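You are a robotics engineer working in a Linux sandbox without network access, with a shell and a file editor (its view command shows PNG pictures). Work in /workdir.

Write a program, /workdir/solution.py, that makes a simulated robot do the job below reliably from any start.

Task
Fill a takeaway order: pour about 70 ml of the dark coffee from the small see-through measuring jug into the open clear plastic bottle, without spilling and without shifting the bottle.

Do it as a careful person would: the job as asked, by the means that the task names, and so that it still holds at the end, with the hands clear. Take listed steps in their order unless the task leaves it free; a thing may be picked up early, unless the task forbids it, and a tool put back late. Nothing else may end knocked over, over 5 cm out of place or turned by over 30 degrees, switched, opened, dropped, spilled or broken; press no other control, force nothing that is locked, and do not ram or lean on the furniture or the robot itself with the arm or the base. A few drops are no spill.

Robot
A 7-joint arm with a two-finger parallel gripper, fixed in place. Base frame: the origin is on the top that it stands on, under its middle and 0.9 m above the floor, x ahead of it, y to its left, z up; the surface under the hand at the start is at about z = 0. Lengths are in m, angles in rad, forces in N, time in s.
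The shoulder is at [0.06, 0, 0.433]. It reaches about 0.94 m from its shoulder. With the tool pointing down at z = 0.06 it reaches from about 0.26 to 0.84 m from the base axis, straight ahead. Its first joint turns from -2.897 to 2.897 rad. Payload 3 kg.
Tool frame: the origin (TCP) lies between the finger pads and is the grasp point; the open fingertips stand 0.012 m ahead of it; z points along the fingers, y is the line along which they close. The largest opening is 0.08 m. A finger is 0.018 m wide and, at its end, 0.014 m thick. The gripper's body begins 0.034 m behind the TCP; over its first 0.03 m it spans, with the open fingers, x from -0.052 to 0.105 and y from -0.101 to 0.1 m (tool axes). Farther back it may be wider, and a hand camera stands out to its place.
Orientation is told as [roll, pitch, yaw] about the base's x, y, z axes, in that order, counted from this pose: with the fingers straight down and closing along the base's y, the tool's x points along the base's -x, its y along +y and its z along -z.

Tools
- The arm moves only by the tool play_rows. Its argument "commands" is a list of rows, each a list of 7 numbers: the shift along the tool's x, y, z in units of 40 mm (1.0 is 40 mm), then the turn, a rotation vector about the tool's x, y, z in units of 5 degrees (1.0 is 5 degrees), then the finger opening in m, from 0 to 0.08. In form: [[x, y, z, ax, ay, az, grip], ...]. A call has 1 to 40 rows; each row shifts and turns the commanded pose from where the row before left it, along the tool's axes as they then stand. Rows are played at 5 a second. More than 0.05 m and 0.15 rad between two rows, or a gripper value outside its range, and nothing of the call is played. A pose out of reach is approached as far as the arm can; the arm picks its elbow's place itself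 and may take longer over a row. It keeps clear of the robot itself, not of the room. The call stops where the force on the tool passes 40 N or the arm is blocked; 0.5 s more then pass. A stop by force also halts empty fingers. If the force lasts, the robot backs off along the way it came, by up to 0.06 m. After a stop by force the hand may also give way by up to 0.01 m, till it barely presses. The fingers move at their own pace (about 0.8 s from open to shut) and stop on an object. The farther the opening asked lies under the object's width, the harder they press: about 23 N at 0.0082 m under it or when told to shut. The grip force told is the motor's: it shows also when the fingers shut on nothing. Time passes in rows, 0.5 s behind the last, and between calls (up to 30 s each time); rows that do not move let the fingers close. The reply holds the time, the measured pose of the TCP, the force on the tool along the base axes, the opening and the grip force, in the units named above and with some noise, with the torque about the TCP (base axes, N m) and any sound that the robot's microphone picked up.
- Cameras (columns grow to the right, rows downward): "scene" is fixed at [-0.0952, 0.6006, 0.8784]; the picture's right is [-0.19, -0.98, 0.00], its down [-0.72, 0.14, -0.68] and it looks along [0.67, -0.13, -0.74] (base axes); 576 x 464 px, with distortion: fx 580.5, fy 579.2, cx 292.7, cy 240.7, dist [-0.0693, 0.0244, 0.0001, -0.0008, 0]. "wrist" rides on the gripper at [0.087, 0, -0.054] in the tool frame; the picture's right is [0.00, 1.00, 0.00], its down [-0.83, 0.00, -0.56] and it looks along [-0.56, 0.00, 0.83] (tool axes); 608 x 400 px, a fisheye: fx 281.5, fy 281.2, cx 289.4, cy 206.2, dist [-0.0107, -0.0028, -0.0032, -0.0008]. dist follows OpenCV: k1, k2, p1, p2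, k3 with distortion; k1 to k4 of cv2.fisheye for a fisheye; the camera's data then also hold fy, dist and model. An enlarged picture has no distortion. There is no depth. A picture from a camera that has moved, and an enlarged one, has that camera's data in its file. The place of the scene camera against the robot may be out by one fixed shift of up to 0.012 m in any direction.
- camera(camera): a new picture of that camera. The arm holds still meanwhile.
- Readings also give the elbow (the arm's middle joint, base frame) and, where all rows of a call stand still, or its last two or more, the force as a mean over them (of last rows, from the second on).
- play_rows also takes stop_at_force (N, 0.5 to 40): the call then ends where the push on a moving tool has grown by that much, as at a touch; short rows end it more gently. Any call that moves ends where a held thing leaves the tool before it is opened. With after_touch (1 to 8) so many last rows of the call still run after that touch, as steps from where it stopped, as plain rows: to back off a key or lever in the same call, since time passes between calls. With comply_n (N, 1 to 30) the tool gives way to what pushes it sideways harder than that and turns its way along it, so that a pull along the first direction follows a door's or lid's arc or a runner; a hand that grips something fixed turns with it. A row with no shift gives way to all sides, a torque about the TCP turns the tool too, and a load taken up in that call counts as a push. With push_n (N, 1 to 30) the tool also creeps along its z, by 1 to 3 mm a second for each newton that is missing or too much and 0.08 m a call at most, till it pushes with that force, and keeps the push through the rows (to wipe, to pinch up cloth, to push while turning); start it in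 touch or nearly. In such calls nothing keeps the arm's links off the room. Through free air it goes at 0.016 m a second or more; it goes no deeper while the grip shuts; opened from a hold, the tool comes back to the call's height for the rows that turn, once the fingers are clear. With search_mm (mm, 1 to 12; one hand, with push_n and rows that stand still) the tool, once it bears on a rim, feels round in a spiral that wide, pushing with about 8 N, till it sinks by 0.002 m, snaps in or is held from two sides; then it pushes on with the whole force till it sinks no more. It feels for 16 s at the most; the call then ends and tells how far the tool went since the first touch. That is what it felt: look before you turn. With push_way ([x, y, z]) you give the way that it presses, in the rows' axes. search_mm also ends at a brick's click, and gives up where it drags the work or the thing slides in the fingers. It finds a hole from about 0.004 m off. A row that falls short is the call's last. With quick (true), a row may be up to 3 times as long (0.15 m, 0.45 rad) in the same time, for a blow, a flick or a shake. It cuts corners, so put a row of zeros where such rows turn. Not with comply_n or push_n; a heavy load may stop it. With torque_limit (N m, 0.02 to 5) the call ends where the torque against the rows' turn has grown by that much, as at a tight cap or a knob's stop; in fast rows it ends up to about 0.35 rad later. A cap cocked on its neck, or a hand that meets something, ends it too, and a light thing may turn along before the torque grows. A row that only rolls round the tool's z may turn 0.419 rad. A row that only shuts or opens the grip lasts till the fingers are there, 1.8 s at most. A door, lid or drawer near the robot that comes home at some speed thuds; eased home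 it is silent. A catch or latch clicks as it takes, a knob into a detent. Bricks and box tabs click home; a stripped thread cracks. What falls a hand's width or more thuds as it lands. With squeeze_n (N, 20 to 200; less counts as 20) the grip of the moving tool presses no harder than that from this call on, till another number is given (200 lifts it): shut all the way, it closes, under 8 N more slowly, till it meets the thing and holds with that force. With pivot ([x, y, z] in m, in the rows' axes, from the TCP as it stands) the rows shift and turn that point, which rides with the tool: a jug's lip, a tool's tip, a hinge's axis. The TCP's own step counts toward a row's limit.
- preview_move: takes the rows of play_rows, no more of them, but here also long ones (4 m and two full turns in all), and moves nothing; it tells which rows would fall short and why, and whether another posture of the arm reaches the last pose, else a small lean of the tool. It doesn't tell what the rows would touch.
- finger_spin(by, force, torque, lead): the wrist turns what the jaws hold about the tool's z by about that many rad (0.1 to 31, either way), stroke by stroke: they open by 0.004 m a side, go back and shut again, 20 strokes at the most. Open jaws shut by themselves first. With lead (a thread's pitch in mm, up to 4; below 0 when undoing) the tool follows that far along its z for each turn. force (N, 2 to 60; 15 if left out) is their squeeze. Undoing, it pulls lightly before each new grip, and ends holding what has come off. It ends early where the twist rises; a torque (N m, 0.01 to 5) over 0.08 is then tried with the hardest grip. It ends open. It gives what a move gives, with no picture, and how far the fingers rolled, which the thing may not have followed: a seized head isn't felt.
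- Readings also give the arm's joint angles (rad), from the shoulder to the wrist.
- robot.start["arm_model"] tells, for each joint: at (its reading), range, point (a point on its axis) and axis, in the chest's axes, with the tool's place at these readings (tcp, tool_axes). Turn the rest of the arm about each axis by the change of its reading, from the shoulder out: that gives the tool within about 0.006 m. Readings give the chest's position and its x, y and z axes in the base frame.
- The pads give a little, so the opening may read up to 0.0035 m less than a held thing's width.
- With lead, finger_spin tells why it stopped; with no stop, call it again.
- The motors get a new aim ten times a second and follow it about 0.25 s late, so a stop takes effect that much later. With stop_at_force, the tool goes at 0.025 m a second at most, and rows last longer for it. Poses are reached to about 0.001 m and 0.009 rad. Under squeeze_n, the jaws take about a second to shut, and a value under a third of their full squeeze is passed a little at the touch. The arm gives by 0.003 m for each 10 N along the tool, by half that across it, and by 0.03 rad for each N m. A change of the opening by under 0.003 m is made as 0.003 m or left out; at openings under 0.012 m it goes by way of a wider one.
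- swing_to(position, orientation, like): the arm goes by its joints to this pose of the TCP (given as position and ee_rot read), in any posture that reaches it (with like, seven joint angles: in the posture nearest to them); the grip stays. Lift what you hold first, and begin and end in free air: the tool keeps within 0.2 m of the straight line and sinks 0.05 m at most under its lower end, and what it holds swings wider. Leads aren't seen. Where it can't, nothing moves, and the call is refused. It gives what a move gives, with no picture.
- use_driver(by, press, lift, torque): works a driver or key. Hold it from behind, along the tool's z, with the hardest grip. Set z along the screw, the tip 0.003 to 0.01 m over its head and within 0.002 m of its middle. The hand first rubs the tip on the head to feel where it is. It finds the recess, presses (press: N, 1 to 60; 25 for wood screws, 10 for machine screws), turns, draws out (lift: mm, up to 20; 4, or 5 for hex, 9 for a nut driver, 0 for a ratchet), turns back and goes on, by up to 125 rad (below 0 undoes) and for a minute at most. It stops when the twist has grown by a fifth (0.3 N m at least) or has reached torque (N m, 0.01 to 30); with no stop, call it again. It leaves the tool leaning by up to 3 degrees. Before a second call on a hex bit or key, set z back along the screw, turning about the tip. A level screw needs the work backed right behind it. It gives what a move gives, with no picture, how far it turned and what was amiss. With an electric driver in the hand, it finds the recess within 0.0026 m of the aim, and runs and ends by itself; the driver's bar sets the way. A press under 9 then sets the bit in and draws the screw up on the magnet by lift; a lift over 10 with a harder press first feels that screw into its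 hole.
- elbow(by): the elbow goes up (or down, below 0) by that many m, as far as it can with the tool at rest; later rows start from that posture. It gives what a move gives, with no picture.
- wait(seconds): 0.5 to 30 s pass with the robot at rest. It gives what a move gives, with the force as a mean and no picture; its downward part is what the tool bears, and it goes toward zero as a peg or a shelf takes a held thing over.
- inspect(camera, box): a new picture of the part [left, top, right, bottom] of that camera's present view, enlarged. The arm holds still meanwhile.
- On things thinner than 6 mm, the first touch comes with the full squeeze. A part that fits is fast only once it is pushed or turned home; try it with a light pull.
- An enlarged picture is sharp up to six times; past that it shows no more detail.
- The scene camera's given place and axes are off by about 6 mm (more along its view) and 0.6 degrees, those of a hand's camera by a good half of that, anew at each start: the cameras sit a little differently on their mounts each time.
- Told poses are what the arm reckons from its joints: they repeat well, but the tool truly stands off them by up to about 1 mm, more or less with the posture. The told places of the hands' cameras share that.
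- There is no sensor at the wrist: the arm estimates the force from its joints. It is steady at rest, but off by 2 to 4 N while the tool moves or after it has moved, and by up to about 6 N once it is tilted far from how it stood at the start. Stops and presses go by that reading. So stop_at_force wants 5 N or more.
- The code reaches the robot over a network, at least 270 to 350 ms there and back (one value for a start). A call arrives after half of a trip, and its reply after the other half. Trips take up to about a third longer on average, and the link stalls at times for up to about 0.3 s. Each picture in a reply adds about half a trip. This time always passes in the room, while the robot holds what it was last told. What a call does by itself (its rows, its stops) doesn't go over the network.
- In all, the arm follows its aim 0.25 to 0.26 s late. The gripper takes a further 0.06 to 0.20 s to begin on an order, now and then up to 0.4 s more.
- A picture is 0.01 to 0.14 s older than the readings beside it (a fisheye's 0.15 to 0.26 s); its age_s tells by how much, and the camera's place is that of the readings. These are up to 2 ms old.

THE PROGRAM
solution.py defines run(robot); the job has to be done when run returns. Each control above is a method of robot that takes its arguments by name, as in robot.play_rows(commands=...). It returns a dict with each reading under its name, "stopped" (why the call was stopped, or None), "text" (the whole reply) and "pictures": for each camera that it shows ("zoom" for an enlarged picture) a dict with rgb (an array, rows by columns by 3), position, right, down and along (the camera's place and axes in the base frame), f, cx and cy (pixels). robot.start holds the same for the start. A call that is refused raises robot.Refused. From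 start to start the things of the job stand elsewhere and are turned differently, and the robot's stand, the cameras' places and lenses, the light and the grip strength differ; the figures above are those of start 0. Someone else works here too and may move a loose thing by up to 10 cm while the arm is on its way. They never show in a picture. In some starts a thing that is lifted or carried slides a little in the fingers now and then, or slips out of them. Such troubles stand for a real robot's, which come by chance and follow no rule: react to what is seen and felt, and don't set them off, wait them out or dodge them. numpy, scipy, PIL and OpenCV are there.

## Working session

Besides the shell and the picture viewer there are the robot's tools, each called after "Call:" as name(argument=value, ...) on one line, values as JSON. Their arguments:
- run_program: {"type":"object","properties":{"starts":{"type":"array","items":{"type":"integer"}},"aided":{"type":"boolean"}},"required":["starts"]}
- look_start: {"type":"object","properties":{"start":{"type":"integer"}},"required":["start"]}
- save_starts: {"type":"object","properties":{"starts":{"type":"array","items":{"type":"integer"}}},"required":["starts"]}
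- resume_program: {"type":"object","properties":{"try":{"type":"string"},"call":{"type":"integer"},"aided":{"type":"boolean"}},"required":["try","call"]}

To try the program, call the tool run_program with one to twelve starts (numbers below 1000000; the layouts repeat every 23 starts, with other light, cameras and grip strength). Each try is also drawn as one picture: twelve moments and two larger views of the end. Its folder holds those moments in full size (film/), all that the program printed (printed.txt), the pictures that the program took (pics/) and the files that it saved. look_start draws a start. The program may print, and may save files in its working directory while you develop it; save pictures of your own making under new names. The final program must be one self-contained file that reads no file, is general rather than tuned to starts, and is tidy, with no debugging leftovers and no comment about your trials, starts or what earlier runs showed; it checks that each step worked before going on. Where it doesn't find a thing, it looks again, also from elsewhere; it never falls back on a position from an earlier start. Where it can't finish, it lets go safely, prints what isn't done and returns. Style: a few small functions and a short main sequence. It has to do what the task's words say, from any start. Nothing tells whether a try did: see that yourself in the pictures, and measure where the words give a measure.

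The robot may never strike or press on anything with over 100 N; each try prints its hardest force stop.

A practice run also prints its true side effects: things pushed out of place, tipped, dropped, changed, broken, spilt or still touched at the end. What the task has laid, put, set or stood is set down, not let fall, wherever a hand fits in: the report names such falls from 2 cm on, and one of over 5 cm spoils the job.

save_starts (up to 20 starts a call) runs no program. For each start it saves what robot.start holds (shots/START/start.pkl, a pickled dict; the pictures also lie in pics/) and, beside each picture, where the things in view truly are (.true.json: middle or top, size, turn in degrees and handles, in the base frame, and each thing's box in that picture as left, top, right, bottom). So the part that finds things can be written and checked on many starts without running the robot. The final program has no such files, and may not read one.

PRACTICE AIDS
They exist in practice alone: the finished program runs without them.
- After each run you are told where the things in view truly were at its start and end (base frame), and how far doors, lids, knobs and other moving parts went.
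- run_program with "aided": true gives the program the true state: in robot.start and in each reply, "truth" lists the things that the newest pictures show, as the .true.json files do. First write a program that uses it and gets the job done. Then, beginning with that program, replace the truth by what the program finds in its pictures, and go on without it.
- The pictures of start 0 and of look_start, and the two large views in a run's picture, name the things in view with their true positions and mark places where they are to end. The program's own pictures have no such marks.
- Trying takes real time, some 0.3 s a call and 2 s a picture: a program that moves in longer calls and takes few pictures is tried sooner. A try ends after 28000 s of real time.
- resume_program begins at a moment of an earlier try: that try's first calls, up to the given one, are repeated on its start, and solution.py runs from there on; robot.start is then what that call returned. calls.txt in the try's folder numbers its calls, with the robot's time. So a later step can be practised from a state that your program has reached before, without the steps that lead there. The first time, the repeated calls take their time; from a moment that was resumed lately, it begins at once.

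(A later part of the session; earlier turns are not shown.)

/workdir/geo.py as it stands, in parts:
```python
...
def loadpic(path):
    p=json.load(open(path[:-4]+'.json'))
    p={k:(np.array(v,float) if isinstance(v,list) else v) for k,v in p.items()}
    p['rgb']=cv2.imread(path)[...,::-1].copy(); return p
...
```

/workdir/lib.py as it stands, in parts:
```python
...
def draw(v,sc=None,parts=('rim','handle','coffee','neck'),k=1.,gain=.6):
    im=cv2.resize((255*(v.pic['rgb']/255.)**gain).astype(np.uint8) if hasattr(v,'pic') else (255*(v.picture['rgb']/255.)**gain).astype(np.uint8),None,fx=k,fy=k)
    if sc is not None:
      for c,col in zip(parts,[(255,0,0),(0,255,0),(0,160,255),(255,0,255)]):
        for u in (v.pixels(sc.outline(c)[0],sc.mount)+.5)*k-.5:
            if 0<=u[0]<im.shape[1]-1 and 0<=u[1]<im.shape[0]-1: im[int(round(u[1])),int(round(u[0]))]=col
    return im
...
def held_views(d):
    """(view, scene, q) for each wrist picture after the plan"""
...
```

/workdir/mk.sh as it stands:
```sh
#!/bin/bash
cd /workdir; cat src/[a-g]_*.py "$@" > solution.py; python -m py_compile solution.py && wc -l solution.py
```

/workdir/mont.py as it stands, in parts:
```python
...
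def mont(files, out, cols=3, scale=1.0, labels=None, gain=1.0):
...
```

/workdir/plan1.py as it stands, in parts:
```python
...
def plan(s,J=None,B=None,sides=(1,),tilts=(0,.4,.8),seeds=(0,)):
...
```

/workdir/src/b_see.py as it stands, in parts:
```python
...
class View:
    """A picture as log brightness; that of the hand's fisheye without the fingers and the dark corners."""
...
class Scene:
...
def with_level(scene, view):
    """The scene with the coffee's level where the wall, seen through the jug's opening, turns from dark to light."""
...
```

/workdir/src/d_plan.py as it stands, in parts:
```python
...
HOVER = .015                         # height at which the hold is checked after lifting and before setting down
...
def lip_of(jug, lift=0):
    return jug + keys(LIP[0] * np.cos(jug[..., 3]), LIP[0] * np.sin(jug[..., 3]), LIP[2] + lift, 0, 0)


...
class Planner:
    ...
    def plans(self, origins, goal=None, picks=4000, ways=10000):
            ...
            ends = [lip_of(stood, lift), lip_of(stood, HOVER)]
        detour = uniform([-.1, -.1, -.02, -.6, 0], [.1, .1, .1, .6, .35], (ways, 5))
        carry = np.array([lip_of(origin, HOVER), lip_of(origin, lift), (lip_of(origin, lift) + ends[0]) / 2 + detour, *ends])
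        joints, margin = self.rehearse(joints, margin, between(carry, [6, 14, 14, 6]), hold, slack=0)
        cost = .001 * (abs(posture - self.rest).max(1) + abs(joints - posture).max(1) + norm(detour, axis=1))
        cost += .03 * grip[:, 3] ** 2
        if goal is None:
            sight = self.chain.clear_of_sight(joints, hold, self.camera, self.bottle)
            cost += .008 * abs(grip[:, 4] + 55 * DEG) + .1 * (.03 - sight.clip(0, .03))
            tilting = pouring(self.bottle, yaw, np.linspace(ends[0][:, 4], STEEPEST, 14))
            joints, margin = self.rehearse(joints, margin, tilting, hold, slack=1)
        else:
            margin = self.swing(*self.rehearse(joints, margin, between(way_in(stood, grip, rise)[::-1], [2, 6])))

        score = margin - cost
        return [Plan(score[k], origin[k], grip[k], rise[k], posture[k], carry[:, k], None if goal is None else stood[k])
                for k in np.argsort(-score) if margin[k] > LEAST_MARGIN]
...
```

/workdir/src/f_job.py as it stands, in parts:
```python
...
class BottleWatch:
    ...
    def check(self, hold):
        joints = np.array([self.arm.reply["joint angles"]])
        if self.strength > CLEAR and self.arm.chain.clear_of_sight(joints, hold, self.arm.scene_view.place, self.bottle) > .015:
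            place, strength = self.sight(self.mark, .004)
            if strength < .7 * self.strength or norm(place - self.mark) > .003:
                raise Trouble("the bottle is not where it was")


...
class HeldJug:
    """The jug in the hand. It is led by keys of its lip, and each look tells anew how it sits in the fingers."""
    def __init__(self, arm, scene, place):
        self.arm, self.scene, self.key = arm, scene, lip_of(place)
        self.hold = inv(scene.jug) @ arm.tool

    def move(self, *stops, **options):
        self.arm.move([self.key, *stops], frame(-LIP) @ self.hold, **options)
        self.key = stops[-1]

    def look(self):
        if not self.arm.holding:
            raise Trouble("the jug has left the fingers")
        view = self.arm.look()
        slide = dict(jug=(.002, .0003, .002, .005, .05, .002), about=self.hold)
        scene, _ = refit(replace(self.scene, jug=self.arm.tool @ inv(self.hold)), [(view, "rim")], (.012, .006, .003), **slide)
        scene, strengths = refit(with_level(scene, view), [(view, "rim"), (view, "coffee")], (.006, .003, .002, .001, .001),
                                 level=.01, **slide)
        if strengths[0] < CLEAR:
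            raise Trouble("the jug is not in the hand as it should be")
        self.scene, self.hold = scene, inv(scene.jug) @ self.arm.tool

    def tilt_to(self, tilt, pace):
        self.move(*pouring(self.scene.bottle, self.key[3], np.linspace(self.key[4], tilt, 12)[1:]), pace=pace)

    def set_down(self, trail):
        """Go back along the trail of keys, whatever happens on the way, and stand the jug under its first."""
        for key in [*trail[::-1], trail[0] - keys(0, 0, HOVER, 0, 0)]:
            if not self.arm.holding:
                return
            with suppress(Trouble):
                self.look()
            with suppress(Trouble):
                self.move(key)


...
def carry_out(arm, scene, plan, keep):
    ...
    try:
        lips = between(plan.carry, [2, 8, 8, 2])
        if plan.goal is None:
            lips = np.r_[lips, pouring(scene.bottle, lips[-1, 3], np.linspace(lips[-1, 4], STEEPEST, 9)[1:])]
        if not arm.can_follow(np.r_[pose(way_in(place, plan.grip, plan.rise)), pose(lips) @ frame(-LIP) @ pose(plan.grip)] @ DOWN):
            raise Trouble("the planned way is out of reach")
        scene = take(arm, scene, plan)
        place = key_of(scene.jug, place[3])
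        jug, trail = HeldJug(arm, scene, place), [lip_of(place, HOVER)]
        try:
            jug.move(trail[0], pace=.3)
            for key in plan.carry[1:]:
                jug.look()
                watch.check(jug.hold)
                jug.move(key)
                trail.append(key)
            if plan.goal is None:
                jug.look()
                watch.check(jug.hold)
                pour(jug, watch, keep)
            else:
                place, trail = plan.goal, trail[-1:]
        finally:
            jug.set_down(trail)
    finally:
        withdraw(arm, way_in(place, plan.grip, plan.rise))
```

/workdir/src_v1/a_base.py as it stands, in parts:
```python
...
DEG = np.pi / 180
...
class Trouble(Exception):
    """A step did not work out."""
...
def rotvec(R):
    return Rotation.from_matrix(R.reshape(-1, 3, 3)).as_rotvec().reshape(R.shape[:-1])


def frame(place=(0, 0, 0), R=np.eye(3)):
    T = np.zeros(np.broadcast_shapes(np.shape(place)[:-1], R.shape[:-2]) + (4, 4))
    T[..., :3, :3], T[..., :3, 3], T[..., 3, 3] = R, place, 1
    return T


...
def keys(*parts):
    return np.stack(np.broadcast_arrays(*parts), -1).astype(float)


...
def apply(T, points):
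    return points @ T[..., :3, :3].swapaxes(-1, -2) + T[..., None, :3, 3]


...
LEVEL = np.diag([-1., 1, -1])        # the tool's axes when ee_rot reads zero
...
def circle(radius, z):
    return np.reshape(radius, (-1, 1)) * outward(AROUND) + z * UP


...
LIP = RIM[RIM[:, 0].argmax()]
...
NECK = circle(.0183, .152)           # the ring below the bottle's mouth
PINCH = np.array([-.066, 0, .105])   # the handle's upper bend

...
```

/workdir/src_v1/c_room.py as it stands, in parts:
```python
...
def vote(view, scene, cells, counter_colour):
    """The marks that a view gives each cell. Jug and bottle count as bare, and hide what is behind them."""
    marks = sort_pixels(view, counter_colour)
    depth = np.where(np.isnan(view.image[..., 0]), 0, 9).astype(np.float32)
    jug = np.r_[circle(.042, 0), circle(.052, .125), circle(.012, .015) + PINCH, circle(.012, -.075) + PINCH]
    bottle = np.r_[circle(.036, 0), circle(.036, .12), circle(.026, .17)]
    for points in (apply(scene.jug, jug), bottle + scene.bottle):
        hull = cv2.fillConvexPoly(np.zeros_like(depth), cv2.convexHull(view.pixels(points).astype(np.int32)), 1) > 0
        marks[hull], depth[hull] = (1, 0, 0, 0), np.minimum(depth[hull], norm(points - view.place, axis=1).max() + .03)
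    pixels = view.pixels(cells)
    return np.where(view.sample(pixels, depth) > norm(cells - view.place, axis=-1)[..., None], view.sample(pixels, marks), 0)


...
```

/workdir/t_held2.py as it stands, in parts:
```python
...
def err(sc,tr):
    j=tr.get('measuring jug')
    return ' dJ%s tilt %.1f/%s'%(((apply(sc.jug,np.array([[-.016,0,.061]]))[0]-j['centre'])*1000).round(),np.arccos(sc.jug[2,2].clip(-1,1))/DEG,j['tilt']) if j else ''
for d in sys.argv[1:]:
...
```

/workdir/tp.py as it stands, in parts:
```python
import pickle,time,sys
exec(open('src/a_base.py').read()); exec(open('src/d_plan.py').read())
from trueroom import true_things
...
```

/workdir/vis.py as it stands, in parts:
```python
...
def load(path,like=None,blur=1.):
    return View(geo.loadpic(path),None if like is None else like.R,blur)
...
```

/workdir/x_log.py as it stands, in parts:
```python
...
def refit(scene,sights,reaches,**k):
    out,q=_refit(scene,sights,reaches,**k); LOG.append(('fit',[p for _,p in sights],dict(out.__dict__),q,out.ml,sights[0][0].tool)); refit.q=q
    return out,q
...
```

View /workdir/runs/017_start105/film.png

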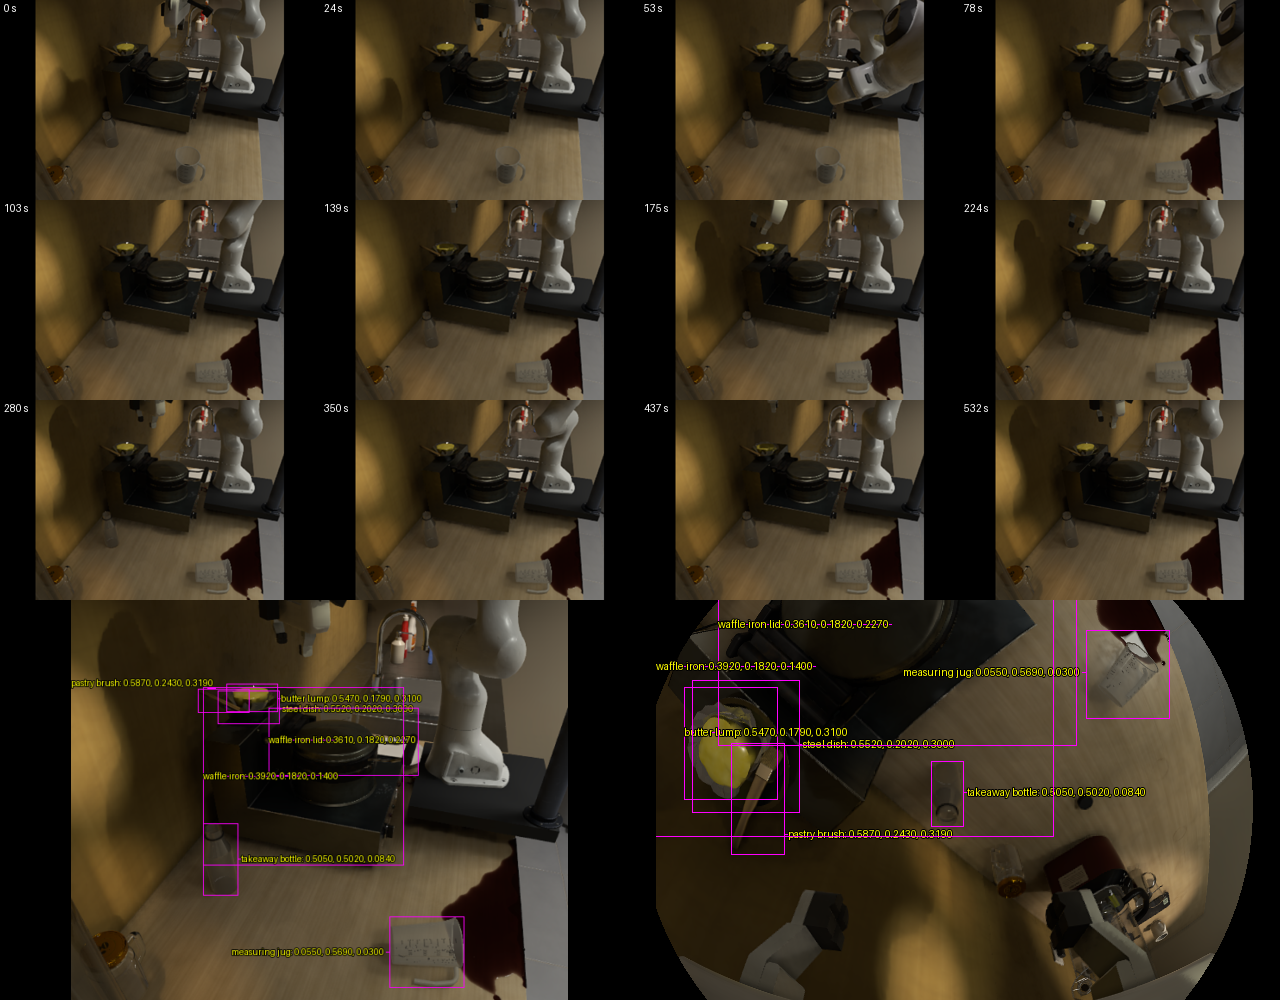

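```bash
cd /workdir && cat >> lib.py <<'EOF'
def all_views(d):
    """every picture of a logged run with the last fit made on it"""
    L=pickle.load(open(d+'/log.pkl','rb')); files=sorted(f for f in glob.glob(d+'/pics/*.png') if '000_' not in f); out=[]; k=-1; n=0; tool=None; held=False
    for e in L:
        if e[0]=='call':
            n+=1
            if 'position' in e[2]: tool=frame(e[2]['position'],Rotation.from_euler('xyz',e[2]['ee_rot']).as_matrix()@LEVEL)
            if e[1] in('camera','inspect'):
                k+=1; out.append(dict(n=n,file=files[k] if k<len(files) else None,tool=tool,truth={t['name']:t for t in e[2].get('truth') or []}))
        elif e[0]=='fit': out[-1].update(scene=Scene(**e[2]),q=e[3],ml=e[4],parts=e[1])
        elif e[0]=='held': out[-1].update(key=e[1],hold=e[2],t=e[4])
    return out
def vw(o): return View(geo.loadpic(o['file']),o['tool'])
EOF
cat > v_n.py <<'EOF'
from lib import *
d=sys.argv[1]; ns=[int(a) for a in sys.argv[2:]]; ims=[];lab=[]
for o in all_views(d):
    if o['n'] in ns:
        v=vw(o); im=draw(v,o.get('scene'),parts=('neck',) if o.get('parts')==['neck'] else ('rim','handle','coffee','neck'),k=(1.25 if len(ns)<=4 else 1) if v.fisheye else 500/v.image.shape[0]); ims.append(im); lab.append('#%d ml%.0f %s'%(o['n'],o.get('ml',0),np.round(o.get('q',0),2)))
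mont(ims,'viz/a.png',2 if len(ims)<=4 else 3 if len(ims)<=12 else 4,scale=1 if len(ims)<=4 else .85 if len(ims)<=12 else .66,labels=lab)
EOF
python v_n.py runs/017_start105 34 37 39 40
```

```text
(no output)
```

View /workdir/viz/a.png

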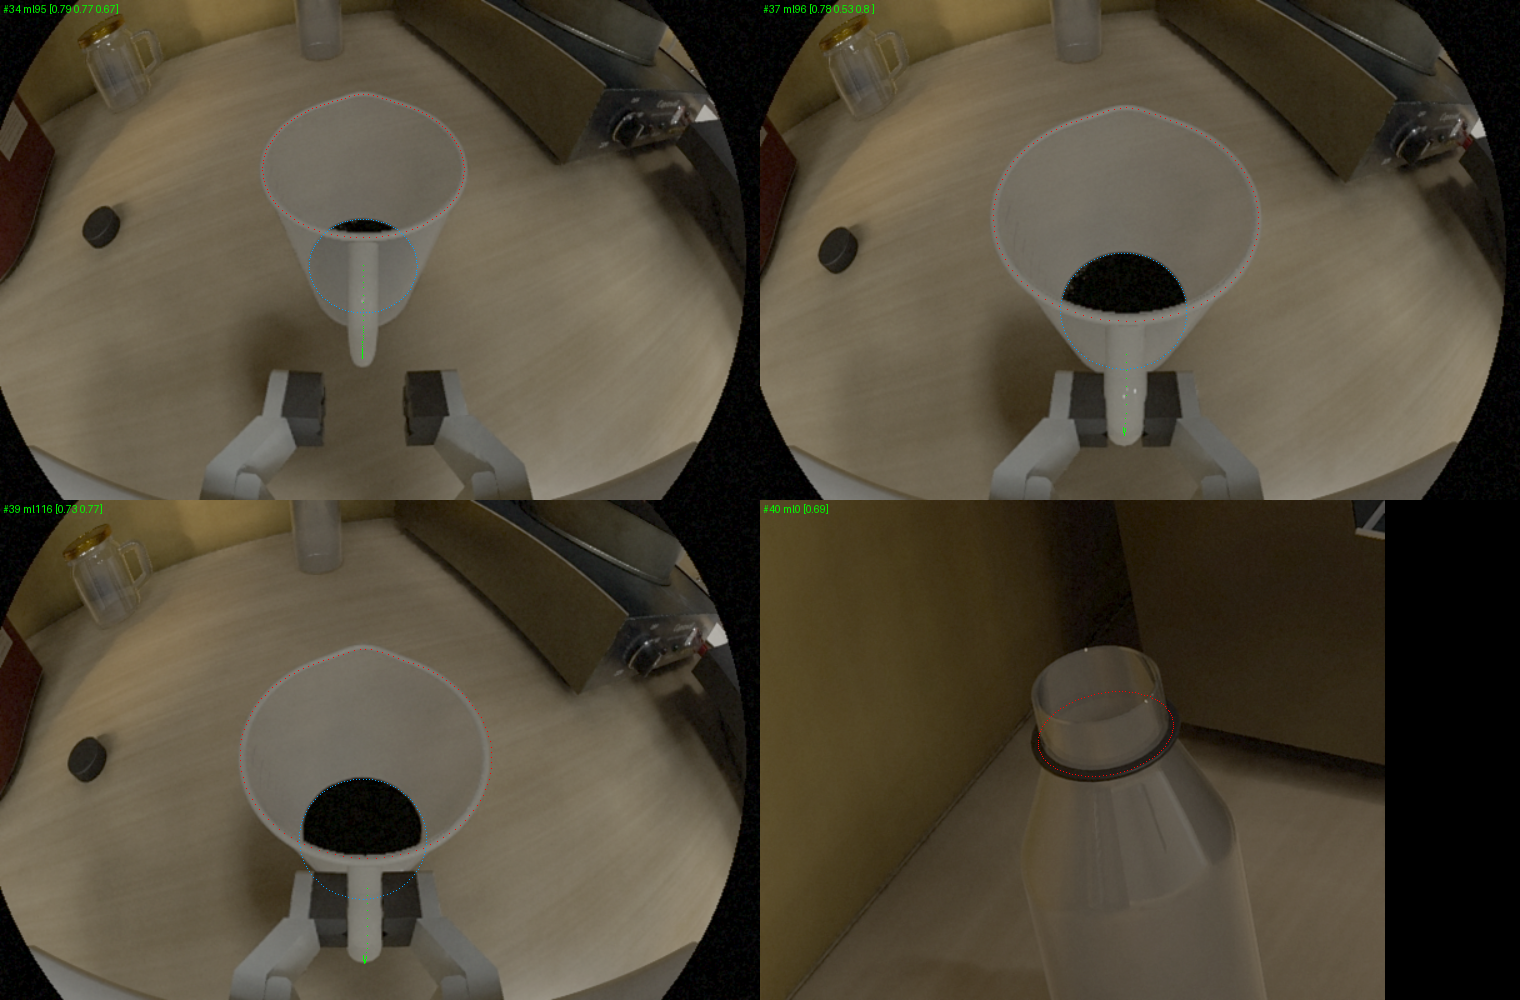

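```bash
cd /workdir && python - <<'EOF'
from lib import *
L=pickle.load(open('runs/017_start105/log.pkl','rb')); n=0
for e in L:
    if e[0]=='call':
        n+=1
        if 33<=n<=44:
            r=e[2]; print(n,e[1],r.get('time_s'),[ (t['centre'],t['tilt'],t.get('turn')) for t in r.get('truth') or [] if 'jug' in t['name']], r.get('torque'), r.get('ee_rot'))
            if n in(38,41): print(r['text'][:600])
print([t for t in L[0][2].get('truth')or[]][:1])
EOF
sed -n 33,45p runs/017_start105/calls.txt; ls runs/017_start105/film
```

```text
33 play_rows 58.5 [([0.138, 0.582, 0.061], 0, None)] [-0.31, -0.18, 0.51] [-0.011, 1.132, 2.768]
34 camera None [([0.138, 0.582, 0.061], 0, None)] None None
35 play_rows 61.1 [([0.138, 0.582, 0.061], 0, None)] [-0.41, -0.32, 0.42] [0.009, 1.138, 2.786]
36 play_rows 63.0 [([0.138, 0.582, 0.061], 0, None)] [-0.38, -0.33, 0.41] [0.005, 1.138, 2.784]
37 camera None [([0.138, 0.582, 0.061], 0, None)] None None
38 play_rows 65.4 [([0.132, 0.585, 0.061], 0, None)] [-0.41, -0.4, 0.22] [0.005, 1.138, 2.784]
time_s: 65.4
position: [0.0923, 0.6001, 0.1206]
ee_rot: [0.005, 1.138, 2.784]
force: [-1.8, 1.0, -1.7]
torque: [-0.41, -0.4, 0.22]
grip_width: 0.0099
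finger_force: 25.1
joint angles: [2.016, 1.086, -0.312, 1.41, -0.62, 1.443, -0.677]
elbow: [-0.0531, 0.2959, 0.5109]
joints allow a turn about the tool's z of: [3.142, -3.142]
chest position: [0.0, 0.0, 0.4331]
chest axes: [[1.0, 0.0, 0.0], [0.0, 1.0, 0.0], [0.0, 0.0, 1.0]]
39 camera None [([0.132, 0.585, 0.061], 0, None)] None None
40 inspect None [([0.132, 0.585, 0.061], 0, None)] None None
41 play_rows 69.4 [([0.063, 0.574, 0.047], 61, None)] [-0.31, -0.26, 0.09] [0.021, 1.216, 2.799]
time_s: 69.4
position: [0.0983, 0.5961, 0.1711]
ee_rot: [0.021, 1.216, 2.799]
force: [-1.5, 1.1, -1.7]
torque: [-0.31, -0.26, 0.09]
grip_width: 0.0
finger_force: 19.8
joint angles: [2.065, 1.011, -0.363, 1.463, -0.646, 1.517, -0.716]
elbow: [-0.061, 0.2861, 0.5349]
joints allow a turn about the tool's z of: [2.967, -2.967]
chest position: [0.0, 0.0, 0.4331]
chest axes: [[1.0, 0.0, 0.0], [0.0, 1.0, 0.0], [0.0, 0.0, 1.0]]
stopped in row 7: the held thing left the tool; the commanded pose is now the measured one
42 play_rows 71.3 [([0.055, 0.569, 0.03], 86, None)] [-0.3, -0.26, 0.11] [0.022, 1.217, 2.799]
43 play_rows 75.9 [([0.055, 0.569, 0.03], 86, None)] [-0.32, -0.42, 0.1] [0.007, 1.135, 2.773]
44 swing_to 78.3 [([0.055, 0.569, 0.03], 86, None)] [-0.22, -0.2, 0.31] [-0.157, 0.693, 2.309]
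[{'name': 'measuring jug', 'centre': [0.138, 0.582, 0.061], 'size': [0.117, 0.085, 0.122], 'yaw': 159.0, 'tilt': 0, 'foot_top_z': [0.0, 0.122], 'handles': [[0.089, 0.601, 0.074]]}]
33 58.5 s play_rows
34 58.8 s camera
35 61.1 s play_rows
36 63.0 s play_rows
37 63.4 s camera
38 65.4 s play_rows
39 65.7 s camera
40 66.6 s inspect
41 69.4 s play_rows
42 71.3 s play_rows
43 75.9 s play_rows
44 78.3 s swing_to
45 79.9 s swing_to
00_0s.png
01_24s.png
02_53s.png
03_78s.png
04_103s.png
05_139s.png
06_175s.png
07_224s.png
08_280s.png
09_350s.png
10_437s.png
11_532s.png
```

```bash
cd /workdir && cat > t_held3.py <<'EOF'
from lib import *
np.set_printoptions(precision=1,suppress=True,linewidth=200)
def slid(scene, view, hold,T=.006):
    slide = dict(jug=(T, .0003, T, .005, .05, .002), about=hold)
    scene, q = refit(scene, [(view, "rim")], (.015, .008, .004, .002), **slide)
    return refit(with_level(scene, view), [(view, "rim"), (view, "coffee")], (.006, .004, .002, .002,.001, .001), level=.01, **slide)
def err(sc,tr):
    j=tr.get('measuring jug')
    return ' dJ%s tilt %.1f/%s'%(((apply(sc.jug,np.array([[-.016,0,.061]]))[0]-j['centre'])*1000).round(),np.arccos(sc.jug[2,2].clip(-1,1))/DEG,j['tilt']) if j else ''
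O={o['n']:o for o in all_views('runs/017_start105')}
sc=O[37]['scene']; hold0=hold=inv(sc.jug)@O[37]['tool']; o=O[39]; v=vw(o)
for T in (.002,.004,.006,.01):
    s,q=slid(replace(sc,jug=o['tool']@inv(hold)),v,hold,T); E=inv(inv(s.jug)@o['tool'])@hold0
    print(T,'ml %.0f'%s.ml,q*100,E[:3,3]*1000,rotvec(E[:3,:3])/DEG,err(s,o['truth']))
for d in sorted(glob.glob('runs/01[56]_*')):
    O=[o for o in held_views(d) if o['planned'] and 'scene' in o]
    sc=O[2]['scene']; hold0=hold=inv(sc.jug)@O[2]['tool']; out=[]
    for o in O[3:]:
        sc,q=slid(replace(sc,jug=o['tool']@inv(hold)),o['view'],hold); hold=inv(sc.jug)@o['tool']; E=inv(hold)@hold0
        out.append('%.0f (%.1f %.1f %.1f)'%(sc.ml,E[0,3]*1000,E[2,3]*1000,rotvec(E[:3,:3])[1]/DEG))
    print(d[-2:],'%.0f'%O[2]['ml'],*out)
EOF
python t_held3.py
```

```text
0.002 ml 116 [74.7 77.3] [-10.8   0.   -3.9] [ 0.4 -4.5  0.1]  dJ[-4.  2.  4.] tilt 4.6/0
0.004 ml 116 [77.5 77.4] [-11.1  -0.1  -3.7] [ 0.5 -4.5  0.1]  dJ[-4.  2.  4.] tilt 4.5/0
0.006 ml 116 [77.6 77.2] [-11.1  -0.1  -3.7] [ 0.5 -4.4  0.1]  dJ[-4.  2.  4.] tilt 4.4/0
0.01 ml 115 [77.5 77.2] [-11.3  -0.1  -3.6] [ 0.5 -4.3  0.1]  dJ[-4.  2.  3.] tilt 4.3/0
69 125 125 (-1.3 0.8 0.5) 124 (0.5 -0.2 -0.6) 124 (-0.6 -0.2 0.1) 123 (-0.5 0.4 0.1)
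70 102 101 (-0.1 -0.0 -0.1) 101 (0.0 -0.6 -0.3) 100 (0.6 -0.9 -0.9) 101 (-0.0 -0.2 -0.3)
71 102 101 (-0.3 -0.0 0.1) 100 (0.2 -0.5 0.1) 97 (1.0 -0.7 -0.3) 100 (-0.4 0.0 0.0)
73 124 123 (-0.5 -0.4 0.4) 126 (-0.4 0.3 0.2) 125 (-0.5 0.0 0.0) 124 (-0.6 0.4 0.4)
74 121 122 (-0.6 0.2 0.0) 123 (-0.7 0.8 0.1) 122 (-0.6 -0.0 -0.0) 122 (-0.9 0.3 0.2)
76 103 113 (2.5 -2.4 -2.7) 107 (2.1 -1.8 -2.7) 103 (0.9 1.2 -1.6) 112 (1.7 -1.4 -2.5)
77 123 124 (-0.6 -0.0 0.0) 126 (0.8 -0.9 -0.8) 126 (0.9 -0.4 -1.0) 122 (-1.6 1.5 -3.5)
78 106 106 (-0.6 0.9 0.5) 106 (-0.1 0.7 -0.1) 107 (-0.0 0.3 0.2) 107 (-0.4 0.3 0.3)
79 136 133 (0.0 2.2 -1.2) 130 (0.8 2.0 -1.6) 132 (1.3 2.9 -4.1) 133 (1.4 4.2 -8.0)
80 117 117 (-0.3 0.7 0.2) 116 (0.2 -0.0 -0.1) 116 (-0.2 -0.0 -0.1) 116 (-0.4 0.2 -0.4)
```

```bash
cd /workdir && python - <<'EOF'
def sub(f,a,b):
    s=open(f).read(); assert s.count(a)==1,(f,a,s.count(a)); open(f,'w').write(s.replace(a,b))
sub('src/a_base.py',"PINCH = np.array([-.066, 0, .105])   # the handle's upper bend","PINCH = np.array([-.0675, 0, .099])  # just below the handle's upper bend")
sub('src/c_room.py',"circle(.012, .015) + PINCH, circle(.012, -.075) + PINCH","circle(.013, .021) + PINCH, circle(.013, -.069) + PINCH")
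f='src/f_job.py'
sub(f,'''        self.hold = inv(scene.jug) @ arm.tool

    def move(self, *stops, **options):
        self.arm.move([self.key, *stops], frame(-LIP) @ self.hold, **options)
        self.key = stops[-1]
''','''        self.hold = self.first_hold = inv(scene.jug) @ arm.tool

    def move(self, *stops, **options):
        stops, self.key = [self.key, *stops], stops[-1]
        self.arm.move(stops, frame(-LIP) @ self.hold, **options)
''')
sub(f,"slide = dict(jug=(.002, .0003, .002, .005, .05, .002), about=self.hold)","slide = dict(jug=(.004, .0003, .004, .005, .05, .002), about=self.hold)")
sub(f,'[(view, "rim")], (.012, .006, .003), **slide)','[(view, "rim")], (.015, .008, .003), **slide)')
sub(f,'''        self.scene, self.hold = scene, inv(scene.jug) @ self.arm.tool
''','''        self.scene, self.hold = scene, inv(scene.jug) @ self.arm.tool
        if norm((self.hold - self.first_hold)[:3, 3]) > .007:
            raise Trouble("the jug has slid far in the fingers")
''')
sub(f,'''        """Go back along the trail of keys, whatever happens on the way, and stand the jug under its first."""
        for key in [*trail[::-1], trail[0] - keys(0, 0, HOVER, 0, 0)]:
            if not self.arm.holding:
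                return
            with suppress(Trouble):
                self.look()
            with suppress(Trouble):
                self.move(key)
''','''        """Go back along the trail of keys to its first, on the counter, whatever happens on the way."""
        for key in trail[-2::-1]:
            with suppress(Trouble):
                self.look()
            with suppress(Trouble):
                if self.arm.holding:
                    self.move(key, **dict(stop_at_force=10) if key is trail[0] else {})
''')
sub(f,'''        jug, trail = HeldJug(arm, scene, place), [lip_of(place, HOVER)]
        try:
            jug.move(trail[0], pace=.3)
            for key in plan.carry[1:]:
                jug.look()
                watch.check(jug.hold)
                jug.move(key)
                trail.append(key)
            if plan.goal is None:
                jug.look()
                watch.check(jug.hold)
                pour(jug, watch, keep)
            else:
                place, trail = plan.goal, trail[-1:]
''','''        jug, trail = HeldJug(arm, scene, place), [lip_of(place)]
        try:
            for key in [lip_of(place, HOVER), *plan.carry[1:]]:
                trail.append(key)
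                jug.move(key)
                jug.look()
                watch.check(jug.hold)
            if plan.goal is None:
                pour(jug, watch, keep)
            else:
                place, trail = plan.goal, [lip_of(plan.goal), trail[-1]]
''')
EOF
cat > x_nopour.py <<'EOF'
def pour(jug,watch,keep):
    jug.tilt_to(25*DEG,.7) if jug.key[4]>25*DEG else None
    pour.done=True
pour.done=False
class Done(Exception): pass
_survey=survey
def survey(arm):
    if pour.done: raise Done
    try: return _survey(arm)
    except Trouble as t:
        print(t)
        if arm.has_held: raise Done
        raise
_run2=run
def run(robot):
    try: _run2(robot)
    except Done: pass
EOF
sed -i 's/^    jug.tilt_to(25.*$//' x_nopour.py; ./mk.sh x_log.py x_nopour.py
```

```text
919 solution.py
```

Call:
run_program(starts=[105], aided=true)

```text
start 105: the program ran to its end; ended at 107 s after 63 calls; force stops 0; side effects: none; picture: runs/018_start105/film.png
truly, at the start (base frame, m): measuring jug middle [0.138, 0.582, 0.061], turned 159.0 degrees; takeaway bottle middle [0.505, 0.502, 0.084], turned -3.0 degrees; waffle iron lid middle [0.361, 0.182, 0.227], turned to -0.0 degrees (shut 0.0, open 86.0); pastry brush middle [0.587, 0.243, 0.319], turned 12.0 degrees; steel dish middle [0.552, 0.202, 0.3], turned -90.0 degrees; butter lump middle [0.547, 0.179, 0.31], turned -90.0 degrees; waffle heat dial middle [0.182, 0.281, 0.064], turned to 0.0 degrees (shut 0.0, open 210.0)
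truly, at the end (base frame, m): measuring jug middle [0.138, 0.582, 0.061], turned 159.0 degrees; takeaway bottle middle [0.505, 0.502, 0.084], turned -3.0 degrees
truly, parts that move: waffle iron lid turns from 0 (shut) to 86 (open) degrees: -0 at the start, -0 to -0 on the way, -0 at the end; waffle heat dial turns from 0 (shut) to 210 (open) degrees: 0 at the start, 0 to 0 on the way, 0 at the end; blender speed dial turns from 0 (shut) to 120 (open) degrees: 0 at the start, 0 to 0 on the way, 0 at the end
t41 pour [  0. -65.] 0.025 ml 94
```

```bash
cd /workdir; python showlog.py runs/018_start105 100
```

```text
PLAN [  0. -65.] goal None lift 0.11
     neck q0.68 [502.4 491.8]
     #27 play_rows t48.7 p[136. 464. 502.] F[-0.4  0.   1.8] w0.0237 ff0 
     #28 swing_to t51.2 p[119. 522. 424.] F[-2.   0.4  0.3] w0.0237 ff0 
     #29 swing_to t52.9 p[ 92. 575. 332.] F[-1.   1.1 -0.8] w0.0237 ff0 
     #30 swing_to t54.6 p[ 56. 612. 233.] F[-2.9  0.3 -1.8] w0.0237 ff0 
     #33 play_rows t57.8 p[ 56. 612. 116.] F[-2.   1.  -0.9] w0.0237 ff0 
     #35 play_rows t60.5 p[ 90. 601.  98.] F[-1.7  0.3 -0.3] w0.0237 ff0 
     #36 play_rows t62.3 p[ 90. 601.  98.] F[-1.9  0.7 -0.1] w0.0096 ff25 
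     #38 play_rows t64.6 p[ 90. 602. 114.] F[-2.4  1.3 -2.9] w0.0096 ff25 
#39 t64.6 tilt 0.0/2.1/0 ml 106.5 q0.77 0.80 [ 3.3  0.2 -2.7] [-0.9 -2.2  0.1] w9.6 dJ [-3.  1.  2.]
     neck q0.69 [502.4 491.8]
     #41 play_rows t68.2 p[ 90. 598. 208.] F[-2.9  0.1 -3.6] w0.0096 ff25 
#42 t68.2 tilt 0.0/1.6/2 ml 96.2 q0.80 0.69 [ 1.  -0.2  0.1] [-0.7 -0.5  0.1] w9.6 dJ [-0.  0. -0.]
     neck q0.69 [502.5 491.8]
     #44 play_rows t73.1 p[133. 585. 279.] F[-3.  -0.1 -2.1] w0.0096 ff24 
#45 t73.1 tilt 25.2/29.8/29 ml 94.4 q0.64 0.76 [ 1.7 -0.3  0.6] [-0.4 -5.4  0.1] w9.6 dJ [-1. -0. -0.]
     neck q0.69 [502.4 491.8]
     #47 play_rows t78.1 p[362. 501. 244.] F[-2.7 -0.1 -2.2] w0.0096 ff25 
#48 t78.1 tilt 21.5/21.9/20 ml 97.2 q0.70 0.76 [ 2.6 -0.2  0.3] [-0.3 -5.6  0.1] w9.6 dJ [-1.  0.  0.]
     neck q0.68 [502.5 491.8]
#50 t78.1 tilt 21.5/21.9/20 ml 97.5 q0.71 0.76 [ 2.6 -0.2  0.2] [-0.4 -5.6  0.1] w9.6 dJ [-1.  0.  0.]
     #51 play_rows t83.8 p[133. 586. 277.] F[-1.3  1.3 -1.9] w0.0096 ff25 
#52 t83.8 tilt 25.2/24.4/23 ml 94.3 q0.62 0.74 [ 1.3 -0.3  1. ] [-0.4 -5.2  0.1] w9.6 dJ [-0. -0. -1.]
     #53 play_rows t88.2 p[ 87. 600. 211.] F[-2.3 -0.2 -2.4] w0.0096 ff26 
#54 t88.2 tilt 0.0/4.1/4 ml 92.4 q0.78 0.71 [-0.  -0.6  1.1] [-0.2 -9.  -0. ] w9.6 dJ [ 0.  1. -1.]
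     #55 play_rows t91.5 p[ 89. 600. 114.] F[-2.9  0.1 -3.3] w0.0096 ff25 
#56 t91.5 tilt 0.0/0.5/0 ml 97.1 q0.78 0.74 [ 0.6 -0.5  0.5] [-0.3 -9.3 -0. ] w9.6 dJ [ 0. -0.  0.]
     #57 play_rows t93.9 p[ 89. 601.  99.] F[-2.4  0.5 -1.7] w0.0096 ff25 
     #58 play_rows t95.6 p[ 89. 601.  99.] F[-2.5  0.3 -1.6] w0.0237 ff0 
     #59 play_rows t98.4 p[ 56. 614. 116.] F[-1.6  0.7 -1.8] w0.0237 ff0 
     #60 play_rows t100.7 p[ 56. 614. 232.] F[-2.1  0.9 -2.3] w0.0237 ff0 
     #61 swing_to t102.4 p[ 69. 579. 334.] F[-2.5 -0.3 -1.7] w0.0237 ff0 
     #62 swing_to t104.8 p[ 77. 527. 424.] F[-0.8  1.2  0. ] w0.0237 ff0 
     #63 swing_to t106.5 p[ 83. 470. 502.] F[-1.5  0.2 -0.1] w0.0237 ff0 
```

```bash
cd /workdir && python v_n.py runs/018_start105 37 39 42 45 48 50 52 54 56; ls -l --time-style=full-iso runs/018_start105/pics/*.png | awk '{print $7,$9}' | sed 's/\..* .*pics./ /' | tr '\n' ' '
```

```text
00:00:00 000_scene.png 00:00:00 000_wrist.png 00:00:00 003_wrist.png 00:00:00 006_wrist.png 00:00:00 008_wrist.png 00:00:00 011_wrist.png 00:00:00 013_wrist.png 00:00:00 016_wrist.png 00:00:00 018_wrist.png 00:00:00 021_zoom.png 00:00:00 022_zoom.png 00:00:00 025_wrist.png 00:00:00 026_zoom.png 00:00:00 028_wrist.png 00:00:00 029_zoom.png 00:00:00 032_zoom.png 00:00:00 040_zoom.png 00:00:00 042_wrist.png 00:00:00 046_wrist.png 00:00:00 049_wrist.png 00:00:00 050_zoom.png 00:00:00 052_wrist.png 00:00:00 053_zoom.png 00:00:00 056_wrist.png 00:00:00 057_zoom.png 00:00:00 060_wrist.png 00:00:00 061_zoom.png 00:00:00 062_wrist.png 00:00:00 065_wrist.png 00:00:00 067_wrist.png 00:00:00 070_wrist.png 
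```

View /workdir/viz/a.png

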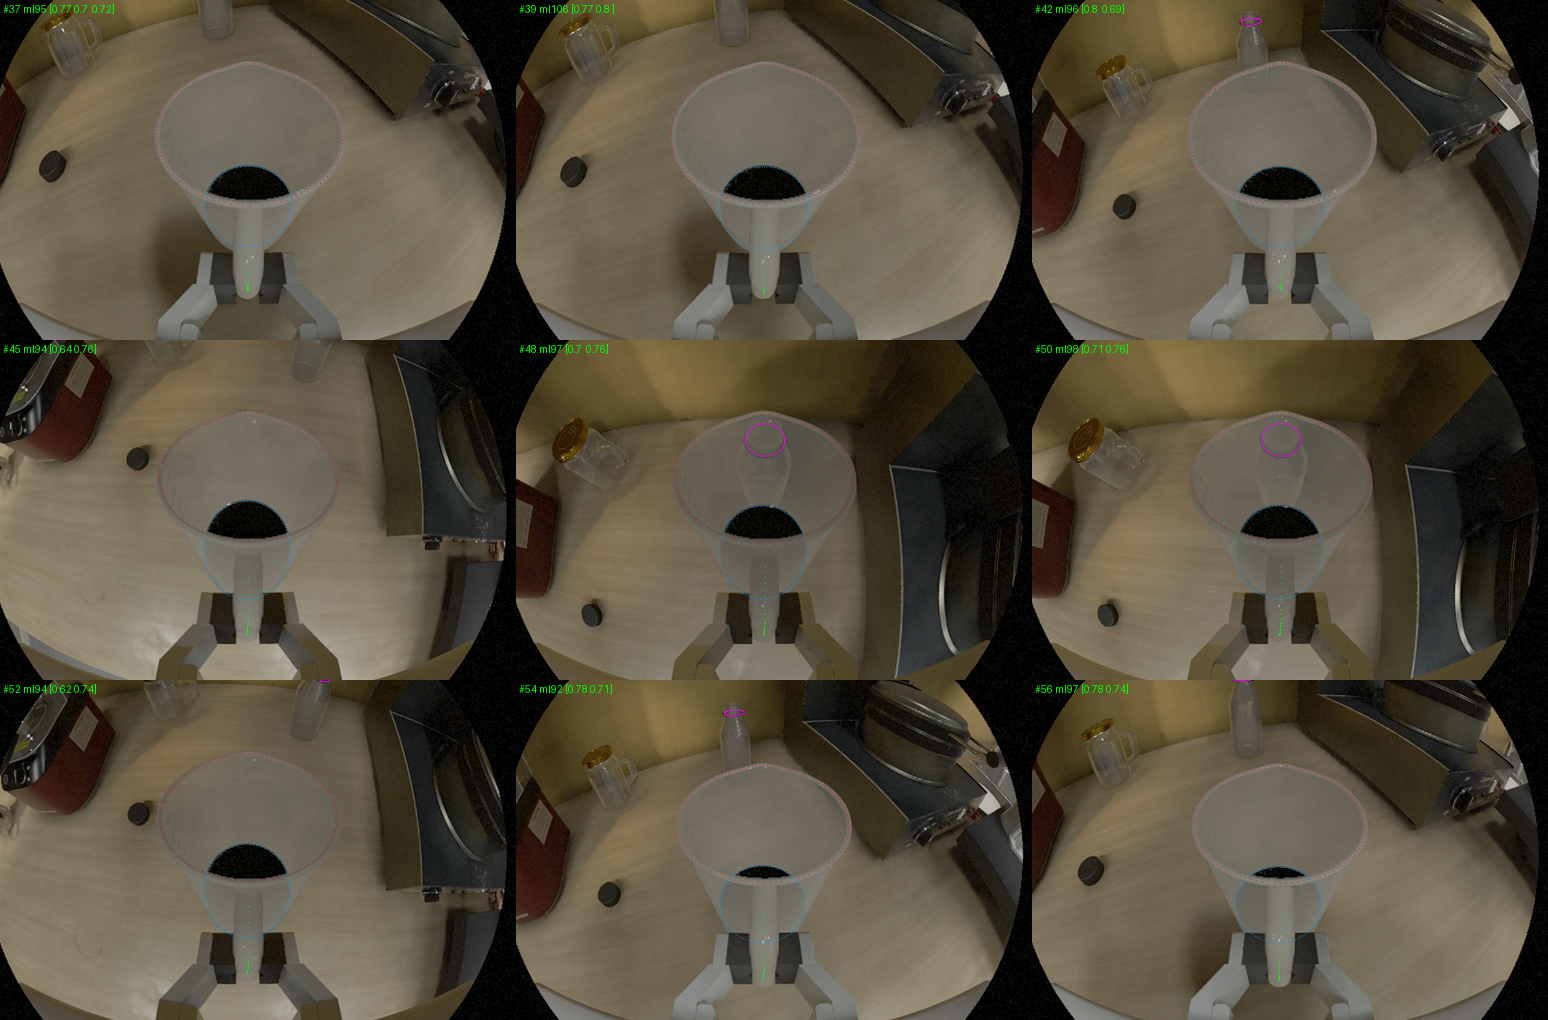

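```bash
cd /workdir && sed -i 's/abs(grip\[:, 4\] + 55 \* DEG)/abs(grip[:, 4] + 45 * DEG)/' src/d_plan.py && cat > x_guard.py <<'EOF'
class Done(Exception): pass
_survey=survey
def survey(arm):
    try: return _survey(arm)
    except Trouble as t:
        print(t,refit.q)
        if arm.has_held: raise Done
        raise
_run2=run
def run(robot):
    try: _run2(robot)
    except Done: pass
EOF
./mk.sh x_log.py x_guard.py
```

```text
914 solution.py
```

Call:
run_program(starts=[73,70], aided=true)

```text
start 73: the program ran to its end; ended at 766 s after 460 calls; force stops 0; side effects: none; picture: runs/019_start73/film.png
truly, at the start (base frame, m): measuring jug middle [0.189, 0.581, 0.061], turned 133.0 degrees; takeaway bottle middle [0.443, 0.538, 0.084], turned 73.0 degrees; waffle iron lid middle [0.361, 0.182, 0.227], turned to -0.0 degrees (shut 0.0, open 86.0); waffle heat dial middle [0.182, 0.281, 0.064], turned to 0.0 degrees (shut 0.0, open 210.0)
truly, at the end (base frame, m): measuring jug middle [0.185, 0.579, 0.061], turned 139.0 degrees; takeaway bottle middle [0.443, 0.538, 0.084], turned 73.0 degrees
truly, parts that move: waffle iron lid turns from 0 (shut) to 86 (open) degrees: -0 at the start, -0 to -0 on the way, -0 at the end; waffle heat dial turns from 0 (shut) to 210 (open) degrees: 0 at the start, 0 to 0 on the way, 0 at the end; blender speed dial turns from 0 (shut) to 120 (open) degrees: 0 at the start, 0 to 0 on the way, 0 at the end
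t39 pour [  0. -45.] 0.028 ml 125
Looking again, since the bottle is not where it was.
t116 pour [  0. -45.] 0.028 ml 125
Looking again, since the bottle is not where it was.
t191 pour [  0. -45.] 0.026 ml 125
Looking again, since the bottle is not where it was.
t265 pour [  0. -45.] 0.028 ml 125
Looking again, since the bottle is not where it was.
t344 pour [  0. -45.] 0.026 ml 125
Looking again, since the bottle is not where it was.
t421 pour [  0. -45.] 0.028 ml 126
Looking again, since the bottle is not where it was.
t500 pour [  0. -45.] 0.026 ml 125
Looking again, since the bottle is not where it was.
t577 pour [  0. -45.] 0.028 ml 125
Looking again, since the bottle is not where it was.
t652 pour [  0. -45.] 0.027 ml 125
Looking again, since the bottle is not where it was.
t727 pour [  0. -45.] 0.028 ml 125
Looking again, since the bottle is not where it was.
Not done: 70 ml are not poured.

start 70: the program ran to its end; ended at 113 s after 68 calls; force stops 1, the hardest at 49 N; side effects: jug tipped; spilled 101 ml or g; something was spilt; picture: runs/019_start70/film.png
truly, at the start (base frame, m): measuring jug middle [0.366, 0.607, 0.061], turned 106.0 degrees; takeaway bottle middle [0.288, 0.738, 0.084], turned -118.0 degrees; waffle iron lid middle [0.361, 0.232, 0.227], turned to -0.0 degrees (shut 0.0, open 86.0); pastry brush middle [0.587, 0.293, 0.319], turned 12.0 degrees; butter lump middle [0.547, 0.229, 0.31], turned -90.0 degrees; steel dish middle [0.552, 0.252, 0.3], turned -90.0 degrees; waffle iron middle [0.392, 0.232, 0.14], turned -90.0 degrees; waffle heat dial middle [0.182, 0.331, 0.064], turned to 0.0 degrees (shut 0.0, open 210.0)
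truly, at the end (base frame, m): measuring jug middle [0.463, 0.646, 0.03], turned 47.0 degrees; takeaway bottle middle [0.288, 0.738, 0.084], turned -118.0 degrees; waffle iron plug middle [0.638, -0.12, 0.13], turned -90.0 degrees; butter lump middle [0.547, 0.229, 0.31], turned -90.0 degrees; steel dish middle [0.552, 0.252, 0.3], turned -90.0 degrees; pastry brush middle [0.587, 0.293, 0.319], turned 12.0 degrees
truly, parts that move: waffle iron lid turns from 0 (shut) to 86 (open) degrees: -0 at the start, -0 to -0 on the way, -0 at the end; waffle heat dial turns from 0 (shut) to 210 (open) degrees: 0 at the start, 0 to 0 on the way, 0 at the end; blender speed dial turns from 0 (shut) to 120 (open) degrees: 0 at the start, 0 to 0 on the way, 0 at the end; frothing disc turns from 0 (shut) to 360 (open) degrees: 0 at the start, 0 to 0 on the way, 0 at the end; blender hood turns from 0 (shut) to 98 (open) degrees: -0 at the start, -0 to -0 on the way, -0 at the end; pulse key slides from 0 (shut) to 2 (open) mm: -0 at the start, -0 to -0 on the way, -0 at the end
t36 pour [  0. -10.] 0.012 ml 103
Looking again, since a move was stopped: stopped in row 7: the held thing left the tool; the commanded pose is now the measured one.
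a move was stopped: the force on the tool passed its limit at 49 N (the readings are from after the stop); the commanded pose is now the measured one [0.82]
```

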